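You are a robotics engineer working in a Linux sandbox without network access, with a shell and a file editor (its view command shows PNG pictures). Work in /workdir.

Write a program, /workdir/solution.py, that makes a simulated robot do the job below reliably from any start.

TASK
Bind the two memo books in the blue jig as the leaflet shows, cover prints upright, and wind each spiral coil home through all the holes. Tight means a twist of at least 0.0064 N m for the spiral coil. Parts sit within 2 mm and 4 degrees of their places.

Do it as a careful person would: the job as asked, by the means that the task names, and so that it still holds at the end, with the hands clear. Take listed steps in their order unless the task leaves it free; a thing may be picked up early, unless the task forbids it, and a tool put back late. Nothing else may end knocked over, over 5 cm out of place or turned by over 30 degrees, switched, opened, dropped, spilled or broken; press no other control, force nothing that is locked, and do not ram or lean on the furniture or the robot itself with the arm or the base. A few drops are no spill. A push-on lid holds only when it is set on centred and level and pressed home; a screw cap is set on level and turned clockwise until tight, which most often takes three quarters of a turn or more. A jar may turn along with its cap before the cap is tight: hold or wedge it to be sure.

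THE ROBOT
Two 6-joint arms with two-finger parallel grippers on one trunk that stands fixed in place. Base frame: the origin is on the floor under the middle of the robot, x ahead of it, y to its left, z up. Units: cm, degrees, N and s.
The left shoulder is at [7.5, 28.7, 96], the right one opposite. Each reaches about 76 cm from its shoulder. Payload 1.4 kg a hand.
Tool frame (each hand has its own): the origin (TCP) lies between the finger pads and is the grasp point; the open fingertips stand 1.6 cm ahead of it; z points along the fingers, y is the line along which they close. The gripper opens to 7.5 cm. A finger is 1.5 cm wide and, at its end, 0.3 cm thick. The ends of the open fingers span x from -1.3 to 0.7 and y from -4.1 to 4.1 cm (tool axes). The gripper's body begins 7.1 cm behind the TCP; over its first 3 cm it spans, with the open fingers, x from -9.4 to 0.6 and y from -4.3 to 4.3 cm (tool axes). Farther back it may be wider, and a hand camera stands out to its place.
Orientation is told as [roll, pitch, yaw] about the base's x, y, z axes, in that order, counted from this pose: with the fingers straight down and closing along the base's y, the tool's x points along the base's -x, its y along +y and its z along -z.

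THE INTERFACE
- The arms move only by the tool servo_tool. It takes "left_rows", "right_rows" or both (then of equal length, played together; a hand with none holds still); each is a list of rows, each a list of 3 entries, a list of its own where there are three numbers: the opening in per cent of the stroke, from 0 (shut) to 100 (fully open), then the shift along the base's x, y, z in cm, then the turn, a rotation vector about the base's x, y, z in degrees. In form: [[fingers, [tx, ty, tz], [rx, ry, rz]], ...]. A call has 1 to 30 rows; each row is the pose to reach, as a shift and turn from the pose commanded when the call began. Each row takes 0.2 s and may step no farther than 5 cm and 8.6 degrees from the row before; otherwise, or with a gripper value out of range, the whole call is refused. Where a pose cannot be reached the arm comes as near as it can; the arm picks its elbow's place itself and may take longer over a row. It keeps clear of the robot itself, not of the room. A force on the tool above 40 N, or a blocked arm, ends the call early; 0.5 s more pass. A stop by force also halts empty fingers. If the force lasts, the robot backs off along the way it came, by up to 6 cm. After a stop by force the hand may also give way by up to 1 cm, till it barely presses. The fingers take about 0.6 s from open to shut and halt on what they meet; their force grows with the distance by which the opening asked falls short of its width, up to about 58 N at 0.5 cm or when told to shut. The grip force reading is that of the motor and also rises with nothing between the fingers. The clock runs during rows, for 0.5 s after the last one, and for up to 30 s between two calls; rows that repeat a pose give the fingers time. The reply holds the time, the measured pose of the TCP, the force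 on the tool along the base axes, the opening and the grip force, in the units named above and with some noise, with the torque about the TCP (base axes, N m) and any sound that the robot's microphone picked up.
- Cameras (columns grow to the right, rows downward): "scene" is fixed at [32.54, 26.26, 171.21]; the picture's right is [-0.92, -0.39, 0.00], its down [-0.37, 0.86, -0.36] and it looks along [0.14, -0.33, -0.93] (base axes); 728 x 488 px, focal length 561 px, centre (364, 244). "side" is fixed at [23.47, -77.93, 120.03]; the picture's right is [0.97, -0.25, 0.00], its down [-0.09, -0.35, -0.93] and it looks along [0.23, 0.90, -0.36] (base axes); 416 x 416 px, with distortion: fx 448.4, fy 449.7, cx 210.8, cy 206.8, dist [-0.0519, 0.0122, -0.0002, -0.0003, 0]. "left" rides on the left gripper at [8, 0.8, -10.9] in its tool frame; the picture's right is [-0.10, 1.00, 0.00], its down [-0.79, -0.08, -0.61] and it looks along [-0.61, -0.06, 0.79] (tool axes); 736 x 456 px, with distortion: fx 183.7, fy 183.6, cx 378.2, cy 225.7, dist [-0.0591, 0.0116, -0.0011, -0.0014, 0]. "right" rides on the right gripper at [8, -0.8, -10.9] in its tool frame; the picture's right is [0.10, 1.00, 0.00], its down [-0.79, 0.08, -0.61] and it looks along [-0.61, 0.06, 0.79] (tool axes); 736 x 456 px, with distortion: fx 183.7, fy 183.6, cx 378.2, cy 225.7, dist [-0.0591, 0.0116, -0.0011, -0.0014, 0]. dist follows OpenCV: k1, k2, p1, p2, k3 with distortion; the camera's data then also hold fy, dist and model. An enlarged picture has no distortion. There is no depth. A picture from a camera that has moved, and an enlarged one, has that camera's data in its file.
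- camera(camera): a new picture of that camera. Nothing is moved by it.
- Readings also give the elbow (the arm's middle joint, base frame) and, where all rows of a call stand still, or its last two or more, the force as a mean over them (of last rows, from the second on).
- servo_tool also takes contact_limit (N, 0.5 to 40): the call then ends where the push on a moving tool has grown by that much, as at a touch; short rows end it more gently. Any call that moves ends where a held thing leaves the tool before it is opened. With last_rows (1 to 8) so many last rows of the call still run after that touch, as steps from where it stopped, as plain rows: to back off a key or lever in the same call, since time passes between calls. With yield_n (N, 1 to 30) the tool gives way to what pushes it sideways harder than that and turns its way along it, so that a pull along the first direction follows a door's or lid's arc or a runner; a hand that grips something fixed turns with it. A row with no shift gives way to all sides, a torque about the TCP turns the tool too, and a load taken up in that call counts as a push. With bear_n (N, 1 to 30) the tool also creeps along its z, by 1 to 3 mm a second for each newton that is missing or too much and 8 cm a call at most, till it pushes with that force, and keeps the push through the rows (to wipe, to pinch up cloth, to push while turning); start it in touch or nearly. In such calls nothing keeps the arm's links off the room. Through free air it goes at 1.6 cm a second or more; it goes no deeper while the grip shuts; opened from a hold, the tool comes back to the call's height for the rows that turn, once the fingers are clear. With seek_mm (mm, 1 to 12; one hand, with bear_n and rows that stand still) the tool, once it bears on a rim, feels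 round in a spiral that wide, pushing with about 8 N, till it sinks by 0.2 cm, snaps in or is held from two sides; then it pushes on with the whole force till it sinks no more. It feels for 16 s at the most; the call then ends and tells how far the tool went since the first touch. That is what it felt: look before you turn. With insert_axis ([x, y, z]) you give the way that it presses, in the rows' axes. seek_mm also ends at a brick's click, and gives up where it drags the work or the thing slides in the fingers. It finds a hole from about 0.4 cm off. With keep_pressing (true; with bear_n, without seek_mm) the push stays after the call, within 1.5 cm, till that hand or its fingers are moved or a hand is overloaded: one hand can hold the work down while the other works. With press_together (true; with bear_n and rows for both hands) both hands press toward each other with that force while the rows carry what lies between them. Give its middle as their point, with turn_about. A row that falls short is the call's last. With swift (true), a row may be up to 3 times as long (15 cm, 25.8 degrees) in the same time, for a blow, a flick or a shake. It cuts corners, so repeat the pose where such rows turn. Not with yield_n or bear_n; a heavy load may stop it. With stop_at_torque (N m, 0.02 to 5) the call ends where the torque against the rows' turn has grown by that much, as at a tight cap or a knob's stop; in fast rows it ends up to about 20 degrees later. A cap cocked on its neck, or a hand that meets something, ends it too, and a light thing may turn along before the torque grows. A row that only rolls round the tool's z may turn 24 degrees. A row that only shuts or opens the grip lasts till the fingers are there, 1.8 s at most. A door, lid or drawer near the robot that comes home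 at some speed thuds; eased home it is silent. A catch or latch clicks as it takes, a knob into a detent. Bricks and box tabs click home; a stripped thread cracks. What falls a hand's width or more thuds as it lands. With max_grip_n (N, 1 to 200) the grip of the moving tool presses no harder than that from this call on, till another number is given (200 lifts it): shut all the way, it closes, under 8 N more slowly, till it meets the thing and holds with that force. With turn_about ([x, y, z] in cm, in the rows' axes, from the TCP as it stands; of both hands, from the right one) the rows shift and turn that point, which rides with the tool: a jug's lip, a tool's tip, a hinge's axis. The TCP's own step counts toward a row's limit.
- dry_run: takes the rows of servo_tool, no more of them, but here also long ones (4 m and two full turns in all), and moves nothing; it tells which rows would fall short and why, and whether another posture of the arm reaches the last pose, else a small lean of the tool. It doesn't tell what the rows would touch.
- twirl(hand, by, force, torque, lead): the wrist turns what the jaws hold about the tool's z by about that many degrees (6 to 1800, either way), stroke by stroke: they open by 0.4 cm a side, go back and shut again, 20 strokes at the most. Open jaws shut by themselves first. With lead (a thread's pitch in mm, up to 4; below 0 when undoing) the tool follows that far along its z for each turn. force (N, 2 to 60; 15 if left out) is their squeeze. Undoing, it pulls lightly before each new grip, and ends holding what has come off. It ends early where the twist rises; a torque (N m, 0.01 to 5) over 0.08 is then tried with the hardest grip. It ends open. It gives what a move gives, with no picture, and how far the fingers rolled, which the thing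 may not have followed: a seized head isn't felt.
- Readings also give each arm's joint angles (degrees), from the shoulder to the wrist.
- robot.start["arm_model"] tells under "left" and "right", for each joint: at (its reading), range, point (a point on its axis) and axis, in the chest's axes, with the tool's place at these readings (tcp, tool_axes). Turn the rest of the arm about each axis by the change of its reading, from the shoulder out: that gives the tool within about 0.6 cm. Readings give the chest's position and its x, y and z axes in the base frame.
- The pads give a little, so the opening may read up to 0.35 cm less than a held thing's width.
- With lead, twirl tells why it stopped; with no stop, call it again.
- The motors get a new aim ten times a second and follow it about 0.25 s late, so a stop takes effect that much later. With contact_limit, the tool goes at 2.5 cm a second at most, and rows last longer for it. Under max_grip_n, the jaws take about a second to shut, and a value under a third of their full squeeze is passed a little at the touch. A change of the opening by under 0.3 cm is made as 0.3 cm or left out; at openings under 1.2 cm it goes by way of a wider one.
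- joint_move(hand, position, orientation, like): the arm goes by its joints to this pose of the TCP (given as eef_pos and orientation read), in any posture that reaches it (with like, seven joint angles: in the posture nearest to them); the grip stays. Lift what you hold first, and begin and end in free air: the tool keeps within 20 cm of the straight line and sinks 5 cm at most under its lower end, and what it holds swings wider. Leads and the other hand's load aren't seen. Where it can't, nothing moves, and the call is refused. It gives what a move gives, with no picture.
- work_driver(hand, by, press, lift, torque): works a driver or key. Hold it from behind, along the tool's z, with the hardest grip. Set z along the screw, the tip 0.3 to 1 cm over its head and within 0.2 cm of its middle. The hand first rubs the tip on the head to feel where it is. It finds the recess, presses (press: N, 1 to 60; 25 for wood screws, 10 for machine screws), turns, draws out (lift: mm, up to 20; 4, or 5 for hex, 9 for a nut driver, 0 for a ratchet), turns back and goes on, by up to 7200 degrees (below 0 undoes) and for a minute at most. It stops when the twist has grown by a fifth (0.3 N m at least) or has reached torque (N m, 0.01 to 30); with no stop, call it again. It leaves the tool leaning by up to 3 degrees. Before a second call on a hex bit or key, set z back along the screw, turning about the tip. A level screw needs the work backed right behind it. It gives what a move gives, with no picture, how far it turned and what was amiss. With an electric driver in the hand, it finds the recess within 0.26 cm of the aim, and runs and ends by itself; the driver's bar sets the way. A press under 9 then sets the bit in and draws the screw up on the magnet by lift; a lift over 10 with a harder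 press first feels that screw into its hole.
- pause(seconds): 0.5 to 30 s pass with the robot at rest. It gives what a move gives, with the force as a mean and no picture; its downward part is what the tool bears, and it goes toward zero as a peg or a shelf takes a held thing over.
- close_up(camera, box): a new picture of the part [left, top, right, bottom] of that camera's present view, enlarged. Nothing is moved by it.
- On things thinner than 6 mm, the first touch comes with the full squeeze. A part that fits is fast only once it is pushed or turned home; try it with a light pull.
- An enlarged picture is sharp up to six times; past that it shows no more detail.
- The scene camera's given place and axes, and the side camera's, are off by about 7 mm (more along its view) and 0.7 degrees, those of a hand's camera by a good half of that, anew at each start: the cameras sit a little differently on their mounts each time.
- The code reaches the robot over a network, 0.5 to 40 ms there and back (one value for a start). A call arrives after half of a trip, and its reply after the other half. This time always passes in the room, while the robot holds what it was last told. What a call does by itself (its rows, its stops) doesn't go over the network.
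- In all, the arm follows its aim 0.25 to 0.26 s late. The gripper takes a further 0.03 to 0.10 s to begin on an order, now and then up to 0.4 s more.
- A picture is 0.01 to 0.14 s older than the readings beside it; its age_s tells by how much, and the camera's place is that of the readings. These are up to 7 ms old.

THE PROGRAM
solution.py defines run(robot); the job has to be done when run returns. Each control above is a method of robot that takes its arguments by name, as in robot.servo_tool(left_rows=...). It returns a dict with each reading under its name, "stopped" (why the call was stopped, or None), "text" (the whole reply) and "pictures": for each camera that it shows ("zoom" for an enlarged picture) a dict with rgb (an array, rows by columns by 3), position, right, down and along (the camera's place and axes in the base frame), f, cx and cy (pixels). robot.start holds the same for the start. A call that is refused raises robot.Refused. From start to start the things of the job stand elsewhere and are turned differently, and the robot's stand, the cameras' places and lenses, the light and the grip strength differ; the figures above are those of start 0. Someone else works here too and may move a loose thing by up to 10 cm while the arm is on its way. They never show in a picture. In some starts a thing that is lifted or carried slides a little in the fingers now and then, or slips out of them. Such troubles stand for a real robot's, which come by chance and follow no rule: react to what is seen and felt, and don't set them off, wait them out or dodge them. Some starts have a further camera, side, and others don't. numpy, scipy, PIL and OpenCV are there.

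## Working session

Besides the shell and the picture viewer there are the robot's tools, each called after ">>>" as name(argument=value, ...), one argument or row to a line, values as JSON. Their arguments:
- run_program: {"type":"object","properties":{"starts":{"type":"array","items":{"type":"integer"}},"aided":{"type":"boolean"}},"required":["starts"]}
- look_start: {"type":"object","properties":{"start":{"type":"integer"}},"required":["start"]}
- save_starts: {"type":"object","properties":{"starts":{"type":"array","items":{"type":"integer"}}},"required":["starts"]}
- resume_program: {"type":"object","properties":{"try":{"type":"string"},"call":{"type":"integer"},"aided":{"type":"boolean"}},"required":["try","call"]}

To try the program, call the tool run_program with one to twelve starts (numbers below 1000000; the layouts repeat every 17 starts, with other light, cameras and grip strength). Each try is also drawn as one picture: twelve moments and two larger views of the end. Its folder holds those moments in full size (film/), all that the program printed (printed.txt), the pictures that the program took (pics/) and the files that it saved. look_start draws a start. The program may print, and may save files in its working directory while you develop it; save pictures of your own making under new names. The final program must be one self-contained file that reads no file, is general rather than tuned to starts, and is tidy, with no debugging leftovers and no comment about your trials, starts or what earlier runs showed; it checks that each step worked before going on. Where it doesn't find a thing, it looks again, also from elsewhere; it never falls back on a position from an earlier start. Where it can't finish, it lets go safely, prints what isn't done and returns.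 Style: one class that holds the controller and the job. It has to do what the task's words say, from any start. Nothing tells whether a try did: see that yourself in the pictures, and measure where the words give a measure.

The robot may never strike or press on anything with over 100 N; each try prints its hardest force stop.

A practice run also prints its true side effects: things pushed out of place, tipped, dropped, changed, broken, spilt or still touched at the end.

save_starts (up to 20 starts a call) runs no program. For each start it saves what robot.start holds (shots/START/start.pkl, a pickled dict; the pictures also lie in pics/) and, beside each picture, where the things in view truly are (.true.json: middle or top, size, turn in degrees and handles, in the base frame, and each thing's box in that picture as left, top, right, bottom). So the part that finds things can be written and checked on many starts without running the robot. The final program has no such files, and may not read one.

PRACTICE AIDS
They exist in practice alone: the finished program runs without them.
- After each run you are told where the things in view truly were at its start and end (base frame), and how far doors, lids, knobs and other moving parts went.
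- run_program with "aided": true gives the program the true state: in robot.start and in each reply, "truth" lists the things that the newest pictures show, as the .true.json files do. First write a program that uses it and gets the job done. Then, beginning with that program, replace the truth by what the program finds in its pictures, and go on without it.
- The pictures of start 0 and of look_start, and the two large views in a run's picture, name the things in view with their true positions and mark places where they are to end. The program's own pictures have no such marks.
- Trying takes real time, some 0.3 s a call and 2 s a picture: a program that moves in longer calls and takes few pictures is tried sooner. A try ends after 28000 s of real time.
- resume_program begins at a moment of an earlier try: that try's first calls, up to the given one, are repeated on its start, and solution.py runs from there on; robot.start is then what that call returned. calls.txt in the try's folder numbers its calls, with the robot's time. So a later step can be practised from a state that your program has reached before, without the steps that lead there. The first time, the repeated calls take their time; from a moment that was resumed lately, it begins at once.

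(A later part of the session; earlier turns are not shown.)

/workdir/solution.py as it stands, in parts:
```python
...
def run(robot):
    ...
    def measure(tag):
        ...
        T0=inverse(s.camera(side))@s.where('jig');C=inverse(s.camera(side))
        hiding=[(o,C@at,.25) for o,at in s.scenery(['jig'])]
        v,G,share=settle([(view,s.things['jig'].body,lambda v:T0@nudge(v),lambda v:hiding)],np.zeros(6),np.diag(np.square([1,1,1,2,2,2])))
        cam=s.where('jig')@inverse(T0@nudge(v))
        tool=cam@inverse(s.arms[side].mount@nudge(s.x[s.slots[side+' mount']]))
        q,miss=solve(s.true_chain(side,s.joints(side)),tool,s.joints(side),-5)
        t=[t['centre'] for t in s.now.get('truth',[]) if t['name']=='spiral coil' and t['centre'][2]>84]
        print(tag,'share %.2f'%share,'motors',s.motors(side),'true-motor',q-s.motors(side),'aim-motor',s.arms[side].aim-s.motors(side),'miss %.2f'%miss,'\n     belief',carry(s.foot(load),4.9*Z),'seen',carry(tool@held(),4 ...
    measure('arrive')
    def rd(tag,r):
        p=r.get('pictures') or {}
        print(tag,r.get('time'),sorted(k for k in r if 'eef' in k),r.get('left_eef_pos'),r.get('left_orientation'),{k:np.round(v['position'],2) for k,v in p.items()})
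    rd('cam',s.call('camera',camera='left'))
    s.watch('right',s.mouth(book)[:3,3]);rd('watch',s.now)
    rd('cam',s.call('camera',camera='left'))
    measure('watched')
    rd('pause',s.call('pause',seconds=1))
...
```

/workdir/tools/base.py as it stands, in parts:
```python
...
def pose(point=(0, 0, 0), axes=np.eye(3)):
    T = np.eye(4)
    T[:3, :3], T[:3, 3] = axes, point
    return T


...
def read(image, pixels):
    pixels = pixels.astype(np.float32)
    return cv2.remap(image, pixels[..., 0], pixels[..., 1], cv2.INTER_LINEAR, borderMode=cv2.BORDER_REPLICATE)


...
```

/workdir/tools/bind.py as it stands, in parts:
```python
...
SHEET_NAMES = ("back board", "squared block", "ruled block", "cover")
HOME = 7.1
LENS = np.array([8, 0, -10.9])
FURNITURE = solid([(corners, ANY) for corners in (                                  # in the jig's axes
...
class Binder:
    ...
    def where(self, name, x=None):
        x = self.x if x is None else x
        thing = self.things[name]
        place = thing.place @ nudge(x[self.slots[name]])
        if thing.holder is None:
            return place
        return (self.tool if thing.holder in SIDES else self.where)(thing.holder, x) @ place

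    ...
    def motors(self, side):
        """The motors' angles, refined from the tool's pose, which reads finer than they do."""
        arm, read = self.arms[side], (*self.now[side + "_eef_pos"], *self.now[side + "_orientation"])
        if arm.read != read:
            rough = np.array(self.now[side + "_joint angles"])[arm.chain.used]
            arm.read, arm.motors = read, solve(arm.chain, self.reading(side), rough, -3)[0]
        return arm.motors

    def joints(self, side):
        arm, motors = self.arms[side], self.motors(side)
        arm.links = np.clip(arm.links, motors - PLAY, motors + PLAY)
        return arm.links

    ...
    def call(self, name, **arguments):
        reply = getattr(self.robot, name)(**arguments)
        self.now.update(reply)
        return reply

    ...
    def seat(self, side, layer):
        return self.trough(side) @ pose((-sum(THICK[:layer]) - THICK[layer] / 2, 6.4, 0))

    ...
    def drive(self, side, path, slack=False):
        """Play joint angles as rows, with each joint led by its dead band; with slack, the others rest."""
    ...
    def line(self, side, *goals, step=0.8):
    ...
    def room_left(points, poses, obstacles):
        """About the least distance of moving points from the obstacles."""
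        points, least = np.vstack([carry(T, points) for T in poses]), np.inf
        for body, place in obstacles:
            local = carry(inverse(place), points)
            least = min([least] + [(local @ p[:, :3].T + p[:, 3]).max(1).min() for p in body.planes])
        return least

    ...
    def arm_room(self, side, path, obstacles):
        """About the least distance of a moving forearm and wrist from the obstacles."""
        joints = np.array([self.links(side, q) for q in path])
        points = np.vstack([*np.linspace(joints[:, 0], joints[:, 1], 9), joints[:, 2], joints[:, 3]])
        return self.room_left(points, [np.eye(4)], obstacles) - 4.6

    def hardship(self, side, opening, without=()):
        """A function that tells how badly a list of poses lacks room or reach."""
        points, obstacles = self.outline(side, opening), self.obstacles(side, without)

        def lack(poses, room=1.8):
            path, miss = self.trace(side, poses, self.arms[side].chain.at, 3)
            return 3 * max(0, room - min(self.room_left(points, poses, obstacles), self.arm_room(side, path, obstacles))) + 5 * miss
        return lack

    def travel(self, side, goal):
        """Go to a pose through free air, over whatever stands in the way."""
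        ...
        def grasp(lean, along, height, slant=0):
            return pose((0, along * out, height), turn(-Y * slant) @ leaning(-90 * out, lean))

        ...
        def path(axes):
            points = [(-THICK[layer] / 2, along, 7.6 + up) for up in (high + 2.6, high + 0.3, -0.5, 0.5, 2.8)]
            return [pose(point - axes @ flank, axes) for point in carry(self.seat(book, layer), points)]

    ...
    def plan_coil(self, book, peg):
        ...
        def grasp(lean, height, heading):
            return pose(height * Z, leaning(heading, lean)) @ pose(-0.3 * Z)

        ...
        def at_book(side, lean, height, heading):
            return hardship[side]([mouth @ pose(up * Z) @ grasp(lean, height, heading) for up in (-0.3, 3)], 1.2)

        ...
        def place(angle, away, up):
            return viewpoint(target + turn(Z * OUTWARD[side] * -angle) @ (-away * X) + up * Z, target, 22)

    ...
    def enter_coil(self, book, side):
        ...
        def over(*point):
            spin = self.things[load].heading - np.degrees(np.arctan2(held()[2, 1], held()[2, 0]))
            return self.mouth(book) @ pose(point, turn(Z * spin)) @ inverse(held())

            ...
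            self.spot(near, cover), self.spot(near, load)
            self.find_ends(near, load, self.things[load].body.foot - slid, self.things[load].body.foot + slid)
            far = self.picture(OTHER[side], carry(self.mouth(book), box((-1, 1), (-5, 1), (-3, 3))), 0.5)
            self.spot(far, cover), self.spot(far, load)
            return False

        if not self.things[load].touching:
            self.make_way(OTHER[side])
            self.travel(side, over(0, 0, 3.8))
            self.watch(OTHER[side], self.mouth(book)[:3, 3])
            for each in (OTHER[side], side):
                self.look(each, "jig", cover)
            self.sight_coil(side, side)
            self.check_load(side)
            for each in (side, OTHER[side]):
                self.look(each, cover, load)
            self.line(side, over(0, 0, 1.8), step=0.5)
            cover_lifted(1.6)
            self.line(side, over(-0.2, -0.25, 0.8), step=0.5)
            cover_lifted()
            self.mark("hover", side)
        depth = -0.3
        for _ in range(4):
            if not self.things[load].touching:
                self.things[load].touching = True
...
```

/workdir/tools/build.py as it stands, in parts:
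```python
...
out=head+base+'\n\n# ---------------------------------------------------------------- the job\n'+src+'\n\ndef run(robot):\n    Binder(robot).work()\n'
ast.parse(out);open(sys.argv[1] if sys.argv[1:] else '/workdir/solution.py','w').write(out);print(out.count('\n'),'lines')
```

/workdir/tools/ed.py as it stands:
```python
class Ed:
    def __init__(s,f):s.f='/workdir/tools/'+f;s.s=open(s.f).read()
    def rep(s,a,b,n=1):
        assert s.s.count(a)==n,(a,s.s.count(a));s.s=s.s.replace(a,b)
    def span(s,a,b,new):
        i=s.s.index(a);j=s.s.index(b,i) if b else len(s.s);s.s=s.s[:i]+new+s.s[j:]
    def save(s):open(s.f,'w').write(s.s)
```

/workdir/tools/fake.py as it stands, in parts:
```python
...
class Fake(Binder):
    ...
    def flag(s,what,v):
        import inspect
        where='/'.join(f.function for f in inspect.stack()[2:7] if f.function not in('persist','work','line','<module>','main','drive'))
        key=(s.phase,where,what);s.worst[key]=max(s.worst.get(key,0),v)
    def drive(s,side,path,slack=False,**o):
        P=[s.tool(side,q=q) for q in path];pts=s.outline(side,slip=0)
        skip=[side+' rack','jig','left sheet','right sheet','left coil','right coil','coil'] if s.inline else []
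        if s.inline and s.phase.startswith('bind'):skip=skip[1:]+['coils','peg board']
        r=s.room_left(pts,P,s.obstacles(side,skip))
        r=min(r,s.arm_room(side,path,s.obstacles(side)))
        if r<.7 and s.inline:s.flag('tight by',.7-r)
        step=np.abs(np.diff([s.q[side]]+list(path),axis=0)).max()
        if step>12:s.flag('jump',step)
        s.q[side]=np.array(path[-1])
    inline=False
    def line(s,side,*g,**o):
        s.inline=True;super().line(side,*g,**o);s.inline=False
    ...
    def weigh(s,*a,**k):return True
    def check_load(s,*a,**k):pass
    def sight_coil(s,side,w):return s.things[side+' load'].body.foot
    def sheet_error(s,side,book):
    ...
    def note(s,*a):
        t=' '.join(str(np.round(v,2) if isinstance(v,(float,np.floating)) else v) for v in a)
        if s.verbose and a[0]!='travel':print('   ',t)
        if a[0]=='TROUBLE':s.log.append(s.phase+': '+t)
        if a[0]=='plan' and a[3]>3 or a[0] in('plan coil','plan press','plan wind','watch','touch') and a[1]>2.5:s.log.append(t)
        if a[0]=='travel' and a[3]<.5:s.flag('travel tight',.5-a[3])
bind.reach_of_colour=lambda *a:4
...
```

```bash
cd /workdir; python3 - <<'E'
s=open('solution.py').read()
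i=s.index("    measure('arrive')")
s=s[:i]+'''    print(s.arms[side].chain.limits)
    q0=s.joints(side).copy()
    for e in(40,34,30,27,24,21,18,21,24,27,30,34):
        q=q0+np.array([0,-.5,1,-.5,0,0])*(e-q0[2])
        s.drive(side,list(np.linspace(s.joints(side),q,5)[1:]))
        zs=[s.now['left_eef_pos'][2]];es=[s.motors(side)[2]]
        for k in range(6):
            s.call('pause',seconds=.5+.13*k);zs.append(s.now['left_eef_pos'][2]);es.append(s.motors(side)[2])
        print(e,'aim %.1f'%s.arms[side].aim[2],np.array(zs),np.array(es))
'''
open('solution.py','w').write(s)
E
grep -n "travel.*q \[ *[-0-9.]* *[-0-9.]* *\(2[0-9]\|3[0-4]\)\." -A1 runs/088_start117/log.txt runs/088_start119/log.txt | cut -c1-150
```

```text
runs/088_start117/log.txt:2:   travel left room 13.73 need 2.0 0 0 q [ 32.68   4.43  90.95  64.88 102.24  30.56]
runs/088_start117/log.txt-3-   fit1 l other [ 0.3  -0.47 -0.49  0.63  0.33  0.18] sd [0.01 0.   0.01 0.1  0.15 0.12] share 0.94 surprise 9 
runs/088_start117/log.txt:4:   travel right room 7.42 need 2.0 0 0 q [ 32.64   4.42  90.95  64.87 102.22  30.5 ]
runs/088_start117/log.txt-5-   fit2 r other [ 0.09  0.06 -0.59 -0.24  0.35 -0.16] sd [0.01 0.01 0.01 0.12 0.16 0.15] share 0.81 surprise 6 
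--
runs/088_start117/log.txt:11:   travel left room 6.46 need 2.0 0 0 q [ 21.87  37.12  69.47  47.71  69.62 -68.58]
runs/088_start117/log.txt-12-   fit5 l jig [-0.23 -0.38  0.39 -0.35 -0.74 -0.16] sd [0.02 0.04 0.05 0.18 0.32 0.09] share 0.79 surprise 3 
--
runs/088_start117/log.txt:14:   travel left room 6.64 need 2.0 0 0 q [23.21 21.45 71.7  79.38 94.95 22.06]
runs/088_start117/log.txt-15-   fit7 l jig [-0.11  0.16 -0.17  0.09  0.33  0.06] sd [0.16 0.08 0.16 0.59 1.79 0.57] share 0.74 surprise 0 
--
runs/088_start117/log.txt:20:   travel right room 9.04 need 2.0 0 0 q [ 21.02  33.22  72.84  43.55  68.11 -69.27]
runs/088_start117/log.txt-21-   fit10 r jig [-0.61  0.23 -0.24  0.17 -1.65 -0.31] sd [0.02 0.04 0.06 0.22 0.35 0.1 ] share 0.63 surprise 6 
--
runs/088_start117/log.txt:23:   travel right room 10.53 need 2.0 0 0 q [22.21 14.96 79.52 71.96 94.46 20.08]
runs/088_start117/log.txt-24-   fit12 r jig [ 0.05 -0.   -0.16 -0.13  0.15  0.15] sd [0.2  0.08 0.2  0.71 1.89 0.73] share 0.66 surprise 0 
--
runs/088_start117/log.txt:28:   travel left room 7.07 need 2.0 0 0 q [24.87 19.65 74.52 76.46 91.9   5.44]
runs/088_start117/log.txt-29-   fit14 l jig [-0.01 -0.03  0.12  0.03 -0.02 -0.  ] sd [0.22 0.09 0.23 0.75 1.86 0.72] share 0.77 surprise 0 
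--
runs/088_start117/log.txt:32:   travel left room 6.89 need 2.0 0 0 q [ 20.29   0.95 102.43  43.31  79.27 -14.54]
runs/088_start117/log.txt-33-== step laying the back board of the left book call 32 t=55.9
--
runs/088_start117/log.txt:42:   travel left room 1.0 need 0.87 0 0 q [ 23.67  54.85  53.38  47.34  80.04 -68.37]
runs/088_start117/log.txt-43-   fit18 l jig [ 0.23  0.17  0.15  0.19 -0.04  0.23] sd [0.02 0.01 0.04 0.17 0.25 0.09] share 0.76 surprise 1 
--
runs/088_start117/log.txt:61:   travel left room 1.87 need 1.62 0 4 q [ 20.96  59.03  48.48  45.25  72.38 -68.68]
runs/088_start117/log.txt-62-   fit29 l jig [-0.05 -0.11  0.09 -0.11 -0.02 -0.06] sd [0.08 0.15 0.14 1.39 1.89 0.52] share 0.01 surprise 1 BAD
--
runs/088_start117/log.txt:64:   travel left room 2.75 need 1.69 0 0 q [ 20.7    0.73 102.8   43.04  79.75 -14.08]
runs/088_start117/log.txt-65-   fit30 l jig [-0.11 -0.08 -0.09  0.16  0.23  0.01] sd [0.05 0.04 0.04 0.14 0.42 0.13] share 0.72 surprise 1 
--
runs/088_start117/log.txt:113:   travel left room 1.3 need 0.96 0 0 q [ 21.28  51.35  60.88  41.06  71.37 -69.81]
runs/088_start117/log.txt-114-   fit51 l jig [ 0.12  0.13  0.21 -0.07  0.02  0.19] sd [0.04 0.02 0.1  0.41 0.45 0.16] share 0.64 surprise 1 
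--
runs/088_start117/log.txt:132:   travel left room 1.87 need 1.64 0 4 q [ 17.01  67.13  32.81  57.2   58.91 -69.04]
runs/088_start117/log.txt-133-   fit62 l jig [ 0.23 -0.15  0.25 -0.06 -0.13 -0.1 ] sd [0.01 0.03 0.04 0.21 0.32 0.06] share 0.53 surprise 2 
--
runs/088_start117/log.txt:135:   travel left room 2.06 need 1.34 0 0 q [ 21.28   0.56 102.91  42.93  80.38 -13.26]
runs/088_start117/log.txt-136-   fit63 l jig [-0.07  0.05 -0.14  0.26  0.28  0.09] sd [0.04 0.03 0.04 0.12 0.46 0.12] share 0.63 surprise 1 
--
runs/088_start117/log.txt:141:   travel right room 2.76 need 2.0 0 0 q [ 10.51  32.97  87.6   55.96  62.33 -88.54]
runs/088_start117/log.txt-142-   fit65 r right rack [-0.13  0.15  0.1  -0.12 -0.43  0.27] sd [0.01 0.01 0.02 0.11 0.1  0.06] share 0.86 surprise 2 
--
runs/088_start117/log.txt:176:   travel left room 1.47 need 1.88 13 13 q [  6.49  33.12  88.73  46.29  66.81 -56.08]
runs/088_start117/log.txt-177-   fit81 l left rack [-0.14 -0.16 -0.03 -0.1   0.04 -0.12] sd [0.01 0.01 0.02 0.12 0.11 0.07] share 0.89 surprise 0 
--
runs/088_start117/log.txt:183:   travel left room 1.3 need 1.04 0 0 q [ 21.41  50.5   62.32  40.48  71.58 -69.72]
runs/088_start117/log.txt-184-   fit83 l jig [ 0.03  0.05  0.17 -0.02 -0.02  0.11] sd [0.05 0.03 0.17 0.6  0.53 0.18] share 0.63 surprise 0 
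--
runs/088_start117/log.txt:205:   travel left room 2.15 need 1.34 0 0 q [ 21.26   0.62 102.74  43.1   80.34 -13.35]
runs/088_start117/log.txt-206-   fit95 l jig [-0.07  0.02 -0.13  0.16  0.42  0.08] sd [0.04 0.03 0.04 0.12 0.44 0.12] share 0.75 surprise 1 
--
runs/088_start117/log.txt:211:   travel right room 2.76 need 2.0 0 0 q [ 10.79  24.9   99.85  51.58  62.4  -88.22]
runs/088_start117/log.txt-212-   fit97 r right rack [-0.01  0.09 -0.   -0.09 -0.28  0.48] sd [0.01 0.01 0.02 0.13 0.1  0.07] share 0.86 surprise 1 
--
runs/088_start117/log.txt:246:   travel left room 1.9 need 1.75 0 0 q [ 12.03  30.    92.53  48.67  74.59 -52.  ]
runs/088_start117/log.txt-247-   fit113 l left rack [-0.06 -0.22 -0.08 -0.01 -0.24  0.02] sd [0.01 0.01 0.03 0.16 0.11 0.08] share 0.90 surprise 1 
--
runs/088_start117/log.txt:253:   travel left room 1.3 need 1.15 0 0 q [ 24.07  52.48  57.06  46.15  80.36 -68.08]
runs/088_start117/log.txt-254-   fit115 l jig [ 0.09  0.    0.13  0.13 -0.18  0.23] sd [0.06 0.04 0.29 0.87 0.78 0.23] share 0.58 surprise 1 
--
runs/088_start117/log.txt:275:   travel left room 2.43 need 1.56 0 0 q [ 21.25   0.67 102.58  43.17  80.32 -13.38]
runs/088_start117/log.txt-276-   fit127 l jig [-0.06  0.1  -0.17  0.2   0.38  0.15] sd [0.04 0.03 0.04 0.12 0.47 0.12] share 0.71 surprise 1 
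--
runs/088_start117/log.txt:318:   travel left room 1.89 need 1.74 0 4 q [ 21.64  10.21 150.19 -35.11  71.62 -11.49]
runs/088_start117/log.txt-319-   fit146 l peg board [ 0.45 -0.33 -0.16  0.05  0.4  -0.06] sd [0.05 0.04 0.03 0.16 0.26 0.23] share 0.91 surprise 2 
--
runs/088_start117/log.txt:331:   travel left room 2.03 need 2.0 0 4 q [ 18.36  62.24  33.82  45.15 102.68  11.93]
runs/088_start117/log.txt-332-   watch 0.08 [72, 12, 8]
runs/088_start117/log.txt:333:   travel right room 4.81 need 2.0 0 0 q [ 21.91  50.42  67.53   6.36  44.67 -28.73]
runs/088_start117/log.txt-334-   fit154 r jig [ 0.14 -0.04  0.52  0.11 -0.4   0.02] sd [0.06 0.17 0.16 0.29 0.71 0.2 ] share 0.67 surprise 1 
--
runs/088_start117/log.txt:367:   travel left room 2.96 need 2.0 0 0 q [ 21.03  45.6   71.75  23.57 106.81  15.9 ]
runs/088_start117/log.txt-368-   fit175 l jig [-0.04 -0.02 -0.08  0.15  0.05 -0.24] sd [0.01 0.01 0.02 0.07 0.3  0.05] share 0.82 surprise 1 
--
runs/088_start117/log.txt:412:   travel left room 3.93 need 2.0 0 0 q [ 21.17   0.76 102.37  43.31  80.34 -13.53]
runs/088_start117/log.txt-413-   travel right room 10.64 need 2.0 0 0 q [ 17.1   -3.61 105.4   39.81  75.77 -19.76]
--
runs/088_start117/log.txt:430:   travel right room 2.16 need 2.0 0 4 q [26.58 68.38 21.4  43.61 95.69 10.67]
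runs/088_start117/log.txt-431-   watch 0.1 [72, 12, 8]
--
runs/088_start117/log.txt:466:   travel right room 1.93 need 1.78 0 0 q [21.29 46.86 70.66 13.78 75.6  -2.31]
runs/088_start117/log.txt-467-   fit238 r jig [ 0.19  0.13 -0.03  0.08 -0.23  0.03] sd [0.01 0.01 0.02 0.14 0.4  0.11] share 0.69 surprise 1 
--
runs/088_start117/log.txt:511:   travel left room 5.25 need 2.0 0 0 q [ 21.07   0.76 102.42  43.28  80.14 -13.76]
runs/088_start117/log.txt-512-   travel right room 2.94 need 1.78 0 0 q [ 17.3   -3.93 106.    39.28  75.83 -19.47]
--
runs/088_start119/log.txt:2:   travel right room 8.11 need 2.0 0 0 q [ 32.66   4.44  91.    64.81 102.22  30.51]
runs/088_start119/log.txt-3-   fit1 r other [-0.13 -0.11  0.06 -0.28 -0.02  0.28] sd [0.01 0.   0.01 0.1  0.15 0.13] share 0.93 surprise 1 
runs/088_start119/log.txt:4:   travel left room 7.42 need 2.0 0 0 q [ 32.66   4.43  90.99  64.81 102.22  30.53]
runs/088_start119/log.txt-5-   fit2 l other [ 0.09  0.09 -0.21  0.21  0.09 -0.03] sd [0.01 0.   0.01 0.1  0.15 0.12] share 0.90 surprise 1 
--
runs/088_start119/log.txt:11:   travel left room 6.76 need 2.0 0 0 q [ 22.04  35.64  70.89  45.76  69.29 -67.25]
runs/088_start119/log.txt-12-   fit5 l jig [-0.27 -0.3   0.07 -0.48 -1.02 -0.05] sd [0.02 0.03 0.04 0.17 0.31 0.09] share 0.85 surprise 5 
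--
runs/088_start119/log.txt:14:   travel left room 6.71 need 2.0 0 0 q [23.41 19.38 74.36 76.71 94.71 23.14]
runs/088_start119/log.txt-15-   fit7 l jig [-0.08  0.3  -0.16  0.33  0.26  0.07] sd [0.17 0.08 0.17 0.61 1.76 0.58] share 0.78 surprise 0 
--
runs/088_start119/log.txt:20:   travel right room 8.8 need 2.0 0 0 q [ 19.92  33.13  76.32  43.59  67.57 -69.26]
runs/088_start119/log.txt-21-   fit10 r jig [-0.27  0.93  0.33  0.65  0.43  0.14] sd [0.02 0.03 0.04 0.15 0.29 0.08] share 0.84 surprise 2 
--
runs/088_start119/log.txt:23:   travel right room 10.13 need 2.0 0 0 q [21.78 18.5  75.7  77.25 93.46 22.61]
runs/088_start119/log.txt-24-   fit12 r jig [-0.29 -0.16 -0.14 -0.04  0.52 -0.04] sd [0.17 0.06 0.17 0.63 1.81 0.65] share 0.76 surprise 1 
--
runs/088_start119/log.txt:28:   travel left room 6.45 need 2.0 0 0 q [23.63 18.39 75.81 74.54 90.86  3.38]
runs/088_start119/log.txt-29-   fit14 l jig [ 0.05  0.07 -0.07  0.39 -0.01 -0.12] sd [0.28 0.17 0.3  1.22 1.85 1.19] share 0.84 surprise 1 
--
runs/088_start119/log.txt:42:   travel left room 1.18 need 0.86 0 0 q [ 21.21  49.66  64.21  37.11  71.56 -69.05]
runs/088_start119/log.txt-43-   fit18 l jig [ 0.04 -0.01  0.22 -0.19 -0.08  0.34] sd [0.01 0.02 0.04 0.17 0.21 0.07] share 0.85 surprise 1 
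--
runs/088_start119/log.txt:114:   travel left room 1.41 need 1.05 0 0 q [ 20.87  53.63  55.27  45.6   70.03 -68.47]
runs/088_start119/log.txt-115-   fit51 l jig [ 0.02 -0.07  0.23 -0.19  0.07  0.08] sd [0.03 0.02 0.09 0.37 0.42 0.12] share 0.82 surprise 1 
--
runs/088_start119/log.txt:142:   travel right room 2.76 need 2.0 0 0 q [ -0.47  32.79  88.87  56.73  61.05 -80.97]
runs/088_start119/log.txt-143-   fit65 r right rack [-0.01  0.15  0.12 -0.15 -0.16 -0.18] sd [0.01 0.01 0.02 0.1  0.09 0.06] share 0.95 surprise 1 
--
runs/088_start119/log.txt:177:   travel left room 1.87 need 1.74 0 0 q [  8.78  28.81  95.36  44.67  65.18 -61.94]
runs/088_start119/log.txt-178-   fit81 l left rack [ 0.04 -0.19  0.12 -0.09 -0.32 -0.05] sd [0.01 0.01 0.02 0.12 0.1  0.07] share 0.81 surprise 0 
--
runs/088_start119/log.txt:184:   travel left room 1.39 need 0.98 0 0 q [ 20.96  52.38  57.34  44.95  70.43 -68.45]
runs/088_start119/log.txt-185-   fit83 l jig [ 0.03 -0.15  0.34 -0.32 -0.17  0.03] sd [0.04 0.03 0.12 0.46 0.52 0.15] share 0.70 surprise 1 
--
runs/088_start119/log.txt:203:   travel left room 1.89 need 1.74 0 4 q [ 20.19  67.3   29.35  61.74  68.6  -68.97]
runs/088_start119/log.txt-204-   fit94 l jig [ 0.05 -0.1   0.14 -0.13  0.    0.04] sd [0.02 0.02 0.07 0.3  0.39 0.09] share 0.74 surprise 0 
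--
runs/088_start119/log.txt:212:   travel right room 2.76 need 2.0 0 0 q [  0.4   25.14 100.56  52.09  61.19 -79.71]
runs/088_start119/log.txt-213-   fit97 r right rack [-0.17  0.12  0.05 -0.09 -0.17 -0.2 ] sd [0.01 0.01 0.02 0.13 0.1  0.07] share 0.91 surprise 1 
--
runs/088_start119/log.txt:239:   travel right room 1.42 need 1.34 0 0 q [ 18.14  66.74  30.53  62.69  66.82 -70.27]
runs/088_start119/log.txt-240-   fit111 r jig [ 0.14  0.07  0.24  0.02 -0.18 -0.09] sd [0.01 0.02 0.06 0.15 0.27 0.07] share 0.76 surprise 1 
--
runs/088_start119/log.txt:248:   travel left room 1.84 need 1.69 0 0 q [ 11.29  21.9  105.5   40.3   65.76 -59.21]
runs/088_start119/log.txt-249-   fit114 l left rack [-0.21 -0.1  -0.01  0.07 -0.41  0.15] sd [0.01 0.02 0.03 0.14 0.11 0.08] share 0.84 surprise 2 
--
runs/088_start119/log.txt:255:   travel left room 1.41 need 1.15 0 0 q [ 21.2   51.53  58.57  44.44  70.35 -68.25]
runs/088_start119/log.txt-256-   fit116 l jig [ 0.06 -0.14  0.24 -0.02 -0.18  0.02] sd [0.03 0.03 0.16 0.54 0.48 0.13] share 0.76 surprise 0 
--
runs/088_start119/log.txt:274:   travel left room 1.98 need 1.83 0 4 q [ 20.35  65.48  32.83  60.01  68.72 -68.82]
runs/088_start119/log.txt-275-   fit127 l jig [-0.06 -0.03  0.12 -0.14  0.14 -0.01] sd [0.02 0.02 0.06 0.27 0.4  0.08] share 0.74 surprise 1 
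--
runs/088_start119/log.txt:309:   travel right room 1.44 need 1.22 0 0 q [ 18.25  65.09  33.6   61.24  66.93 -70.17]
runs/088_start119/log.txt-310-   fit143 r jig [ 0.03  0.09  0.22  0.13 -0.14 -0.06] sd [0.01 0.02 0.06 0.15 0.27 0.07] share 0.82 surprise 0 
--
runs/088_start119/log.txt:319:   travel left room 1.98 need 1.83 0 4 q [ 51.5   28.16 119.   -13.55 132.56  32.14]
runs/088_start119/log.txt-320-   fit146 l peg board [ 0.78 -0.2   0.04  0.02  0.48  0.13] sd [0.05 0.02 0.03 0.24 0.22 0.45] share 0.76 surprise 4 
--
runs/088_start119/log.txt:334:   travel right room 4.5 need 2.0 0 0 q [ 21.09  53.1   63.8   11.38  44.61 -26.49]
runs/088_start119/log.txt-335-   fit154 r jig [ 0.14  0.02  0.49  0.25 -0.24 -0.09] sd [0.04 0.09 0.08 0.21 0.45 0.16] share 0.71 surprise 1 
--
runs/088_start119/log.txt:368:   travel left room 2.84 need 2.0 0 0 q [ 23.44  46.76  68.9   26.18 114.69  23.6 ]
runs/088_start119/log.txt-369-   fit175 l jig [ 0.05 -0.   -0.07 -0.09  0.14 -0.15] sd [0.02 0.01 0.03 0.22 0.42 0.2 ] share 0.80 surprise 1 
--
runs/088_start119/log.txt:418:   travel right room 1.99 need 1.84 0 4 q [ 39.63  25.07 130.16 -25.73 122.9   23.29]
runs/088_start119/log.txt-419-   fit209 r peg board [-0.05 -0.01 -0.    0.09  0.25 -0.42] sd [0.02 0.01 0.01 0.17 0.2  0.39] share 0.92 surprise 1 
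--
runs/088_start119/log.txt:431:   travel right room 2.16 need 2.0 0 8 q [22.   71.82 20.   43.99 78.34  1.58]
runs/088_start119/log.txt-432-   watch 0.1 [72, 12, 8]
--
runs/088_start119/log.txt:477:   travel right room 1.99 need 1.79 0 0 q [22.31 50.83 63.93 21.46 81.86  3.16]
runs/088_start119/log.txt-478-   fit238 r jig [ 0.12 -0.09 -0.    0.09  0.02 -0.28] sd [0.01 0.01 0.01 0.11 0.34 0.1 ] share 0.81 surprise 1 
```

>>> resume_program(
  try="088_start120",
  call=394,
)

```text
start 120: the program ran to its end; ended at 890 s after 87 calls; force stops 0; side effects: w coil is still touched; picture: runs/092_start120/film.png
truly, at the start (base frame, cm): back board middle [42.8, 25.0, 78.4], turned -96.0 degrees; squared block middle [39.3, 25.4, 78.4], turned -96.0 degrees; ruled block middle [35.7, 25.8, 78.4], turned -96.0 degrees; front cover middle [32.1, 26.2, 78.4], turned -96.0 degrees; back board middle [40.2, -16.8, 78.4], turned -93.0 degrees; squared block middle [36.6, -16.6, 78.4], turned -93.0 degrees; ruled block middle [33.0, -16.5, 78.4], turned -93.0 degrees; front cover middle [29.4, -16.3, 78.4], turned -93.0 degrees; spiral coil middle [36.4, 12.4, 80.1], turned -113.0 degrees; spiral coil middle [33.3, 5.0, 80.1], turned -113.0 degrees; sheet rack middle [37.5, 25.6, 75.3], turned -96.0 degrees; peg board middle [34.8, 8.7, 76.1], turned -113.0 degrees; sheet rack middle [34.8, -16.6, 75.3], turned -93.0 degrees; type galley middle [41.5, -70.5, 74.4], turned -90.0 degrees; parts bin middle [12.0, 59.0, 109.3], turned 0.0 degrees
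truly, at the end (base frame, cm): back board middle [52.4, 12.1, 79.3], turned -90.0 degrees; squared block middle [52.1, 12.0, 79.4], turned -90.0 degrees; ruled block middle [51.7, 12.0, 79.5], turned -90.0 degrees; front cover middle [51.4, 12.0, 79.6], turned -90.0 degrees; back board middle [52.4, -3.4, 79.3], turned -90.0 degrees; squared block middle [52.1, -3.4, 79.4], turned -90.0 degrees; ruled block middle [51.7, -3.4, 79.5], turned -90.0 degrees; front cover middle [51.4, -3.4, 79.6], turned -90.0 degrees; spiral coil middle [52.3, 18.4, 81.0], turned -98.0 degrees; spiral coil middle [54.9, 3.1, 90.6], turned -84.0 degrees; leaflet middle [66.7, -4.8, 87.3], turned -87.0 degrees; peg board middle [35.0, 8.6, 76.1], turned -113.0 degrees; sheet rack middle [34.9, -16.6, 75.3], turned -93.0 degrees; sheet rack middle [37.3, 25.6, 75.3], turned -96.0 degrees
```

```bash
cd /workdir; cat runs/092_start120/log.txt | cut -c1-280
```

```text
   travel right room 11.33 need 2.0 0 0 q [ 20.5  -12.71 109.34  57.87  96.22   6.07]
   travel left room 1.71 need 1.56 0 4 q [28.53 67.31 20.   70.07 92.38 14.73]
heading -15 tool [[-0.88  0.25  0.39 55.33]
 [ 0.2   0.96 -0.18  2.53]
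 [-0.42 -0.08 -0.9  90.18]
 [ 0.    0.    0.    1.  ]]
[[-148.  -88.    2.  -88.    2. -118.]
 [ 173.  118.  175.   88.  178.  118.]]
40 aim 40.6 [88.33 88.96 88.97 88.98 88.99 89.   89.02] [42.89 41.8  41.82 41.83 41.84 41.85 41.92]
34 aim 33.0 [89.34 89.33 89.33 89.33 89.32 89.32 89.32] [33.87 34.   33.95 33.84 33.84 33.63 33.37]
30 aim 29.0 [89.8  89.78 89.77 89.69 89.32 89.32 89.31] [28.69 28.55 28.25 28.81 30.08 29.41 29.53]
27 aim 26.0 [89.39 89.38 89.71 89.65 89.34 89.39 89.27] [29.33 29.73 26.71 25.99 28.49 27.52 28.38]
24 aim 23.0 [88.89 88.78 88.86 88.83 88.65 88.68 88.82] [23.2  24.91 25.36 23.28 25.09 24.6  23.92]
21 aim 20.0 [88.53 88.47 88.8  89.02 88.52 88.48 88.22] [23.43 23.31 22.03 20.79 24.77 23.35 23.94]
18 aim 17.0 [88.85 88.57 88.49 87.66 87.02 87.08 89.45] [20.47 20.89 20.47 19.05 20.94 22.15 17.75]
21 aim 21.6 [89.09 89.33 89.23 89.97 90.13 89.41 89.86] [25.83 25.49 24.58 22.84 23.4  24.5  23.94]
24 aim 24.6 [89.22 88.48 88.39 87.9  88.51 87.99 88.02] [23.81 23.66 25.18 26.86 24.03 26.57 25.86]
27 aim 27.6 [89.43 89.45 89.46 89.47 89.49 89.57 89.56] [28.33 27.12 27.89 28.14 27.68 26.64 26.8 ]
30 aim 30.6 [89.17 89.19 89.22 89.13 89.14 89.15 89.16] [31.27 31.1  31.06 32.37 32.24 32.26 32.27]
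34 aim 34.6 [89.03 89.07 89.11 89.12 89.15 89.16 89.18] [35.15 34.91 34.94 34.95 34.73 34.84 35.2 ]
```

```bash
cd /workdir/tools; export OMP_NUM_THREADS=1 OPENBLAS_NUM_THREADS=1; python3 - <<'E'
from ed import Ed
e=Ed('fake.py')
e.rep("""        s.q[side]=np.array(path[-1])
""","""        s.q[side]=np.array(path[-1])
        if s.q[side][2]<38:s.flag('elbow under 38 by',38-s.q[side][2])
""")
e.save()
E
time python3 fake.py 0-16 > /tmp/f0.txt; grep -c . /tmp/f0.txt; grep -v "^     plan\|^     watch" /tmp/f0.txt | cut -c1-150
```

```text
92
0 [(62, 0, 0), (48, 20, 16), (45, -25, -8), (47, -4, 13)] Setback: a sheet doesn't go down between the stops of the left trough. 7s
     laying the back board of the left book: TROUBLE a sheet doesn't go down between the stops of the left trough
      back board of the left book travel/set_sheet/lay travel tight 0.31
      back board of the left book travel/let_go/worker travel tight 0.00
      back board of the left book let_go tight by 0.10
1 [(52, 4, 0), (38, 26, -6), (35, -17, -3), (35, 9, -23)] Setback: a sheet doesn't go down between the stops of the left trough. 7s
     laying the back board of the left book: TROUBLE a sheet doesn't go down between the stops of the left trough
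      back board of the left book travel/set_sheet/lay travel tight 0.34
      back board of the left book travel/let_go/worker travel tight 0.00
      back board of the left book let_go tight by 0.10
2 [(47, 10, 0), (30, 33, 3), (30, -9, 19), (27, 13, 7)] Setback: a sheet doesn't go down between the stops of the left trough. 7s
     laying the back board of the left book: TROUBLE a sheet doesn't go down between the stops of the left trough
      back board of the left book travel/set_sheet/lay travel tight 0.34
      back board of the left book travel/let_go/worker travel tight 0.00
      back board of the left book let_go tight by 0.10
3 [(52, 10, 0), (38, 25, -13), (41, -11, 27), (34, 7, -29)] Setback: a sheet doesn't go down between the stops of the left trough. 7s
     laying the back board of the left book: TROUBLE a sheet doesn't go down between the stops of the left trough
      back board of the left book travel/set_sheet/lay travel tight 0.34
      back board of the left book travel/let_go/worker travel tight 0.00
      back board of the left book let_go tight by 0.10
4 [(62, 10, 0), (44, 32, 3), (51, -11, 10), (44, 7, -8)] Setback: a sheet doesn't go down between the stops of the left trough. 8s
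     laying the back board of the left book: TROUBLE a sheet doesn't go down between the stops of the left trough
      back board of the left book travel/set_sheet/lay travel tight 0.34
      back board of the left book travel/let_go/worker travel tight 0.00
      back board of the left book let_go tight by 0.10
5 [(52, 0, 0), (34, 18, 13), (34, -17, 8), (41, 0, 6)] Setback: a sheet doesn't go down between the stops of the left trough. 7s
     laying the back board of the left book: TROUBLE a sheet doesn't go down between the stops of the left trough
      back board of the left book travel/set_sheet/lay travel tight 0.35
      back board of the left book travel/let_go/worker travel tight 0.00
      back board of the left book let_go tight by 0.10
6 [(57, 4, 0), (52, 30, 27), (43, -16, -10), (44, 4, 34)] Setback: a sheet doesn't go down between the stops of the left trough. 7s
     laying the back board of the left book: TROUBLE a sheet doesn't go down between the stops of the left trough
      back board of the left book travel/set_sheet/lay travel tight 0.34
      back board of the left book travel/let_go/worker travel tight 0.00
      back board of the left book let_go tight by 0.10
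7 [(47, 10, 0), (34, 33, -11), (32, -12, -36), (35, 12, -10)] Setback: a sheet doesn't go down between the stops of the left trough. 7s
     laying the back board of the left book: TROUBLE a sheet doesn't go down between the stops of the left trough
      back board of the left book travel/set_sheet/lay travel tight 0.34
      back board of the left book travel/let_go/worker travel tight 0.00
      back board of the left book let_go tight by 0.10
8 [(57, 10, 0), (53, 36, 4), (43, -6, 1), (48, 12, 3)] Setback: a sheet doesn't go down between the stops of the left trough. 10s
     laying the back board of the left book: TROUBLE a sheet doesn't go down between the stops of the left trough
      back board of the left book travel/fetch_sheet/lay elbow under 38 by 9.12
      back board of the left book fetch_sheet/lay elbow under 38 by 3.17
      back board of the left book travel/set_sheet/lay travel tight 0.37
      back board of the left book travel/let_go/worker elbow under 38 by 18.00
      back board of the left book home_in/let_go/worker elbow under 38 by 18.00
      back board of the left book let_go tight by 0.10
      back board of the left book let_go elbow under 38 by 18.00
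      back board of the left book withdraw elbow under 38 by 18.00
      back board of the left book withdraw/worker/run miss 1.08
9 [(57, 4, 0), (38, 30, 2), (39, -19, 4), (42, 13, 9)] Setback: a sheet doesn't go down between the stops of the left trough. 8s
     laying the back board of the left book: TROUBLE a sheet doesn't go down between the stops of the left trough
      back board of the left book travel/set_sheet/lay travel tight 0.34
      back board of the left book travel/let_go/worker travel tight 0.00
      back board of the left book let_go tight by 0.10
10 [(52, 10, 0), (37, 29, -16), (38, -6, 3), (40, 12, 28)] Setback: a sheet doesn't go down between the stops of the left trough. 7s
     laying the back board of the left book: TROUBLE a sheet doesn't go down between the stops of the left trough
      back board of the left book travel/set_sheet/lay travel tight 0.34
      back board of the left book travel/let_go/worker travel tight 0.00
      back board of the left book let_go tight by 0.10
11 [(52, 4, 0), (42, 28, 16), (39, -18, -9), (36, -1, -37)] Setback: a sheet doesn't go down between the stops of the left trough. 7s
     laying the back board of the left book: TROUBLE a sheet doesn't go down between the stops of the left trough
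      back board of the left book travel/set_sheet/lay travel tight 0.34
      back board of the left book travel/let_go/worker travel tight 0.00
      back board of the left book let_go tight by 0.10
12 [(47, 0, 0), (34, 27, -6), (34, -25, -10), (38, -8, 23)] Setback: a sheet doesn't go down between the stops of the left trough. 8s
     laying the back board of the left book: TROUBLE a sheet doesn't go down between the stops of the left trough
      back board of the left book travel/set_sheet/lay travel tight 0.35
      back board of the left book travel/let_go/worker travel tight 0.00
      back board of the left book let_go tight by 0.10
13 [(52, 14, 0), (43, 39, -14), (39, 0, 2), (38, 18, -15)] Setback: a sheet doesn't go down between the stops of the left trough. 8s
     laying the back board of the left book: TROUBLE a sheet doesn't go down between the stops of the left trough
      back board of the left book travel/set_sheet/lay travel tight 0.34
      back board of the left book travel/let_go/worker travel tight 0.00
      back board of the left book let_go tight by 0.10
14 [(52, 4, 0), (40, 24, -11), (40, -12, -3), (43, 3, -9)] Setback: a sheet doesn't go down between the stops of the left trough. 7s
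     laying the back board of the left book: TROUBLE a sheet doesn't go down between the stops of the left trough
      back board of the left book travel/set_sheet/lay travel tight 0.34
      back board of the left book travel/let_go/worker travel tight 0.00
      back board of the left book let_go tight by 0.10
15 [(62, 0, 0), (50, 22, 25), (44, -18, 9), (41, 5, -6)] Setback: a sheet doesn't go down between the stops of the left trough. 8s
     laying the back board of the left book: TROUBLE a sheet doesn't go down between the stops of the left trough
      back board of the left book travel/set_sheet/lay travel tight 0.26
      back board of the left book travel/let_go/worker travel tight 0.00
      back board of the left book let_go tight by 0.10
16 [(52, 10, 0), (39, 33, 30), (35, -13, -22), (33, 16, 34)] Setback: a sheet doesn't go down between the stops of the left trough. 7s
     laying the back board of the left book: TROUBLE a sheet doesn't go down between the stops of the left trough
      back board of the left book travel/set_sheet/lay travel tight 0.34
      back board of the left book travel/let_go/worker travel tight 0.00
      back board of the left book let_go tight by 0.10
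real	1m6.176s
user	2m5.789s
sys	0m0.358s
```

```bash
cd /workdir/tools; export OMP_NUM_THREADS=1 OPENBLAS_NUM_THREADS=1; python3 - <<'E'
from ed import Ed
e=Ed('fake.py')
e.rep("""    def check_load(s,*a,**k):pass
""","""    def check_load(s,side):
        t=s.things[side+' load']
        if not t.body.wire:
            g=gap(s.seat(side,s.laid[side]),s.where(side+' load'))
            if g[2]<2 and g[1]<0:t.place=t.place@pose(-Y*g[1])
""")
e.rep("""        if a[0]=='travel' and a[3]<.5:s.flag('travel tight',.5-a[3])""","""        if a[0]=='travel' and a[3]<.1:s.flag('travel tight',.1-a[3])""")
e.rep("""        key=(s.phase,where,what)""","""        key=(s.phase.split(' of the ')[-1] if s.phase.startswith('lay') else s.phase,where,what)""")
e.rep("""s.worst.get(key,0),v)""","""s.worst.get(key,0),v)""")
e.rep("""if s.q[side][2]<38:s.flag('elbow under 38 by',38-s.q[side][2])""","""if s.q[side][2]<35:s.flag('elbow under 35 by',35-s.q[side][2])""")
e.save()
E
time python3 fake.py 0-16 > /tmp/f0.txt; grep -c . /tmp/f0.txt; grep -v "^     plan\|^     watch" /tmp/f0.txt | cut -c1-150
```

```text
46
0 [(62, 0, 0), (48, 20, 16), (45, -25, -8), (47, -4, 13)] Both books are bound. 17s
     left book set_sheet/lay elbow under 35 by 5.41
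     left book travel/press_sheet/lay elbow under 35 by 3.92
     left book press_sheet/lay elbow under 35 by 8.05
     right book press_sheet/lay elbow under 35 by 2.02
     right book set_sheet/lay elbow under 35 by 2.88
     binding the left book travel/enter_coil/bind elbow under 35 by 15.00
1 [(52, 4, 0), (38, 26, -6), (35, -17, -3), (35, 9, -23)] Both books are bound. 16s
     binding the right book travel/enter_coil/bind elbow under 35 by 11.51
2 [(47, 10, 0), (30, 33, 3), (30, -9, 19), (27, 13, 7)] Both books are bound. 17s
3 [(52, 10, 0), (38, 25, -13), (41, -11, 27), (34, 7, -29)] Both books are bound. 16s
4 [(62, 10, 0), (44, 32, 3), (51, -11, 10), (44, 7, -8)] Both books are bound. 22s
     left book set_sheet/lay elbow under 35 by 1.83
     right book travel/fetch_sheet/lay elbow under 35 by 1.65
     right book fetch_sheet/lay elbow under 35 by 1.65
     right book set_sheet/lay elbow under 35 by 9.86
     right book travel/press_sheet/lay elbow under 35 by 2.86
     right book press_sheet/lay elbow under 35 by 6.32
5 [(52, 0, 0), (34, 18, 13), (34, -17, 8), (41, 0, 6)] Both books are bound. 14s
6 [(57, 4, 0), (52, 30, 27), (43, -16, -10), (44, 4, 34)] Both books are bound. 13s
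     binding the right book travel/enter_coil/bind elbow under 35 by 5.60
7 [(47, 10, 0), (34, 33, -11), (32, -12, -36), (35, 12, -10)] Both books are bound. 15s
8 [(57, 10, 0), (53, 36, 4), (43, -6, 1), (48, 12, 3)] Both books are bound. 17s
     left book travel/fetch_sheet/lay elbow under 35 by 6.12
     left book fetch_sheet/lay elbow under 35 by 0.17
     left book press_sheet/lay tight by 0.40
     right book set_sheet/lay elbow under 35 by 0.59
9 [(57, 4, 0), (38, 30, 2), (39, -19, 4), (42, 13, 9)] Both books are bound. 17s
     binding the right book travel/enter_coil/bind elbow under 35 by 15.00
10 [(52, 10, 0), (37, 29, -16), (38, -6, 3), (40, 12, 28)] Both books are bound. 13s
11 [(52, 4, 0), (42, 28, 16), (39, -18, -9), (36, -1, -37)] Both books are bound. 15s
     binding the right book travel/enter_coil/bind elbow under 35 by 11.85
12 [(47, 0, 0), (34, 27, -6), (34, -25, -10), (38, -8, 23)] Both books are bound. 19s
13 [(52, 14, 0), (43, 39, -14), (39, 0, 2), (38, 18, -15)] Both books are bound. 17s
14 [(52, 4, 0), (40, 24, -11), (40, -12, -3), (43, 3, -9)] Both books are bound. 14s
     binding the right book travel/enter_coil/bind elbow under 35 by 3.97
15 [(62, 0, 0), (50, 22, 25), (44, -18, 9), (41, 5, -6)] Both books are bound. 17s
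     left book travel/press_sheet/lay elbow under 35 by 3.71
     left book press_sheet/lay elbow under 35 by 7.77
     right book press_sheet/lay elbow under 35 by 2.25
     left book set_sheet/lay elbow under 35 by 11.44
     right book set_sheet/lay elbow under 35 by 3.11
     binding the left book travel/enter_coil/bind elbow under 35 by 15.00
16 [(52, 10, 0), (39, 33, 30), (35, -13, -22), (33, 16, 34)] Both books are bound. 15s
real	2m22.768s
user	4m34.212s
sys	0m0.629s
```

```bash
cd /workdir/tools; export OMP_NUM_THREADS=1 OPENBLAS_NUM_THREADS=1; python3 - <<'E'
from ed import Ed
e=Ed('bind.py')
e.rep('''        """A function that tells how badly a list of poses lacks room or reach."""''','''        """A function that tells how badly a list of poses lacks room, reach or bend in the elbow, without which the arm sways."""''')
e.rep('''            return 3 * max(0, room - min(self.room_left(points, poses, obstacles), self.arm_room(side, path, obstacles))) + 5 * miss
''','''            least = min(self.room_left(points, poses, obstacles), self.arm_room(side, path, obstacles))
            return 3 * max(0, room - least) + 5 * miss + (max(0, 46 - min(q[2] for q in path)) / 11) ** 2
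''')
e.rep('''[mouth @ pose(up * Z) @ grasp(lean, height, heading) for up in (-0.3, 3)]''','''[mouth @ pose(at) @ grasp(lean, height, heading) for at in ((0, 0, -0.3), Z, HOVER)]''')
e.rep('''HOME = 7.1
''','''HOME = 7.1                                                   # how far down a coil's tip goes from the top of its book
HOVER = (-1.5, 0, 3.3)                                       # where a coil's tip waits, from the mouth of its book
''')
e.rep('''self.travel(side, over(0, 0, 3.8))''','''self.travel(side, over(*HOVER))''')
e.rep('''self.line(side, over(0, 0, 1.8), step=0.5)''','''self.line(side, over(-0.5, 0, 1.8), step=0.5)''')
e.save()
E
time python3 fake.py 0-16 > /tmp/f1.txt; cut -c1-150 /tmp/f1.txt | grep -v "Both books"; grep -c "Both books" /tmp/f1.txt
```

```text
     plan right 0 6.38 [28, 1, 6.5] 5 -26
     right book travel/fetch_sheet/lay elbow under 35 by 0.17
     right book fetch_sheet/lay elbow under 35 by 0.17
     plan left 0 5.12 [10, 1, 5] 7 -10
     left book press_sheet/lay tight by 0.40
     left book set_sheet/lay elbow under 35 by 1.63
17
real	2m18.388s
user	4m31.036s
sys	0m0.500s
```

```bash
cd /workdir/tools; export OMP_NUM_THREADS=1 OPENBLAS_NUM_THREADS=1; sed -i "s/if a\[0\]=='plan' and a\[3\]>3 or/if a[0]=='plan coil' or a[0]=='plan' and a[3]>3 or/" fake.py; time python3 fake.py 17-33 1000-1015 > /tmp/f2.txt; python3 - <<'E'
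o=''
for l in open('/tmp/f2.txt'):
    l=l.rstrip()
    if not l.startswith(' '):o+='\n'+l.split(' ')[0]+('' if 'Both' in l else l)
    elif 'plan coil' in l:o+=' |'+l.replace('plan coil','').replace('  ','')
    else:o+='\n'+l[:120]
print(o)
E
```

```text
17 |0.68 ['left', 50, 3.2] 0 0 |1.54 ['right', 60, 3.2] 0 15
18 |0.33 ['left', 40, 3.2] -30 0 |1.23 ['right', 50, 3.2] 60 0
19 |1.0 ['left', 40, 3.2] -90 0 |1.33 ['left', 40, 3.2] -75 0
20 |0.33 ['left', 40, 3.2] -30 0 |1.08 ['left', 40, 3.2] -45 0
21
     plan right 0 6.46 [28, 1, 6.5] 5 -26 |0.4 ['left', 50, 3.2] 0 0 |1.8 ['left', 60, 3.2] -45 0
     right book travel/fetch_sheet/lay elbow under 35 by 0.49
     right book fetch_sheet/lay elbow under 35 by 0.49
22 |0.0 ['left', 40, 3.2] 0 0 |0.33 ['right', 40, 3.2] 0 15
23 |0.0 ['left', 40, 3.2] 0 0 |0.96 ['right', 60, 3.2] 0 0
24 |0.33 ['left', 40, 3.2] -30 0 |1.0 ['left', 40, 3.2] 45 0
25
     plan left 0 5.13 [10, 1, 5] 7 -10 |0.0 ['left', 40, 3.2] 0 0 |0.9 ['left', 50, 3.2] 0 0
     left book press_sheet/lay tight by 0.40
26 |0.0 ['left', 40, 3.2] 0 0 |1.23 ['left', 50, 3.2] 0 -15
27 |0.0 ['left', 40, 3.2] 0 0 |0.5 ['left', 40, 3.2] 0 0
28 |0.17 ['left', 40, 3.2] -15 0 |1.24 ['left', 40, 3.2] -45 0
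29 |0.33 ['left', 40, 3.2] -30 0 |0.0 ['right', 40, 3.2] 0 0
30 |0.0 ['left', 40, 3.2] 0 0 |0.5 ['left', 40, 3.2] 0 0
31 |0.0 ['left', 40, 3.2] 0 0 |0.52 ['right', 50, 3.2] 0 0
32 |0.7 ['left', 50, 3.2] 0 0 |1.81 ['right', 60, 3.2] 45 15
33 |0.67 ['left', 40, 3.2] -60 0 |0.83 ['left', 40, 3.2] -30 0
1000
     plan left 3 4.54 [-12, -3, 6.5] 0 -14 |0.0 ['left', 40, 3.2] 0 0 |0.5 ['left', 40, 3.2] 0 0
1001 |0.4 ['left', 50, 3.2] 0 0 |1.49 ['left', 60, 3.2] 0 0
1002 |0.0 ['left', 40, 3.2] 0 0 |0.53 ['right', 50, 3.2] 0 0
     left book press_sheet/lay tight by 0.43
1003 |0.33 ['left', 40, 3.2] -30 0 |1.0 ['left', 40, 3.2] -45 0
1004
     plan left 3 6.2 [0, 3, 5] 0 -14 |0.67 ['left', 40, 3.2] -60 0 |0.5 ['right', 40, 3.2] 45 0
     left book fetch_sheet/lay tight by 0.46
1005 |0.83 ['left', 40, 3.2] -75 0 |0.68 ['right', 40, 3.2] 60 0
1006 |0.15 ['left', 40, 3.2] 0 0 |0.73 ['right', 50, 3.2] 0 15
1007 |0.4 ['left', 50, 3.2] 0 0 |1.63 ['left', 60, 3.2] 0 -15
10081008 [(57, 10, 0), (41, 37, -17), (43, -9, -11), (43, 11, -35)] Setback: no free way for the left arm.
Setback:Setback: no free way for the le 20s
     laying the cover of the left book: TROUBLE no free way for the left arm
     left book travel/fetch_sheet/lay travel tight 0.59
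1009 |0.83 ['left', 40, 3.2] -75 0 |0.83 ['right', 40, 3.2] 75 0
1010 |0.33 ['left', 40, 3.2] -30 0 |0.73 ['left', 40, 3.2] 0 0
1011 |0.4 ['left', 50, 3.2] 0 0 |1.8 ['left', 60, 3.2] -45 0
1012 |0.17 ['left', 40, 3.2] -15 0 |0.5 ['right', 40, 3.2] 45 0
10131013 [(47, 14, 0), (32, 40, 8), (34, -3, 24), (26, 19, 21)] Setback: the right rack isn't to be found.
Setback:Setback: the right rack isn 4s
     finding the jig and the parts: TROUBLE the right rack isn't to be found
1014 |0.0 ['left', 40, 3.2] 0 0 |0.5 ['left', 40, 3.2] 0 0
10151015 [(57, 4, 0), (40, 28, -22), (43, -22, 35), (46, 7, -14)] Setback: no free way for the left arm.
Setback:Setback: no free way for the le 15s
     laying the cover of the left book: TROUBLE no free way for the left arm
     left book travel/fetch_sheet/lay travel tight 0.04
real	4m47.230s
user	9m23.633s
sys	0m1.122s
```

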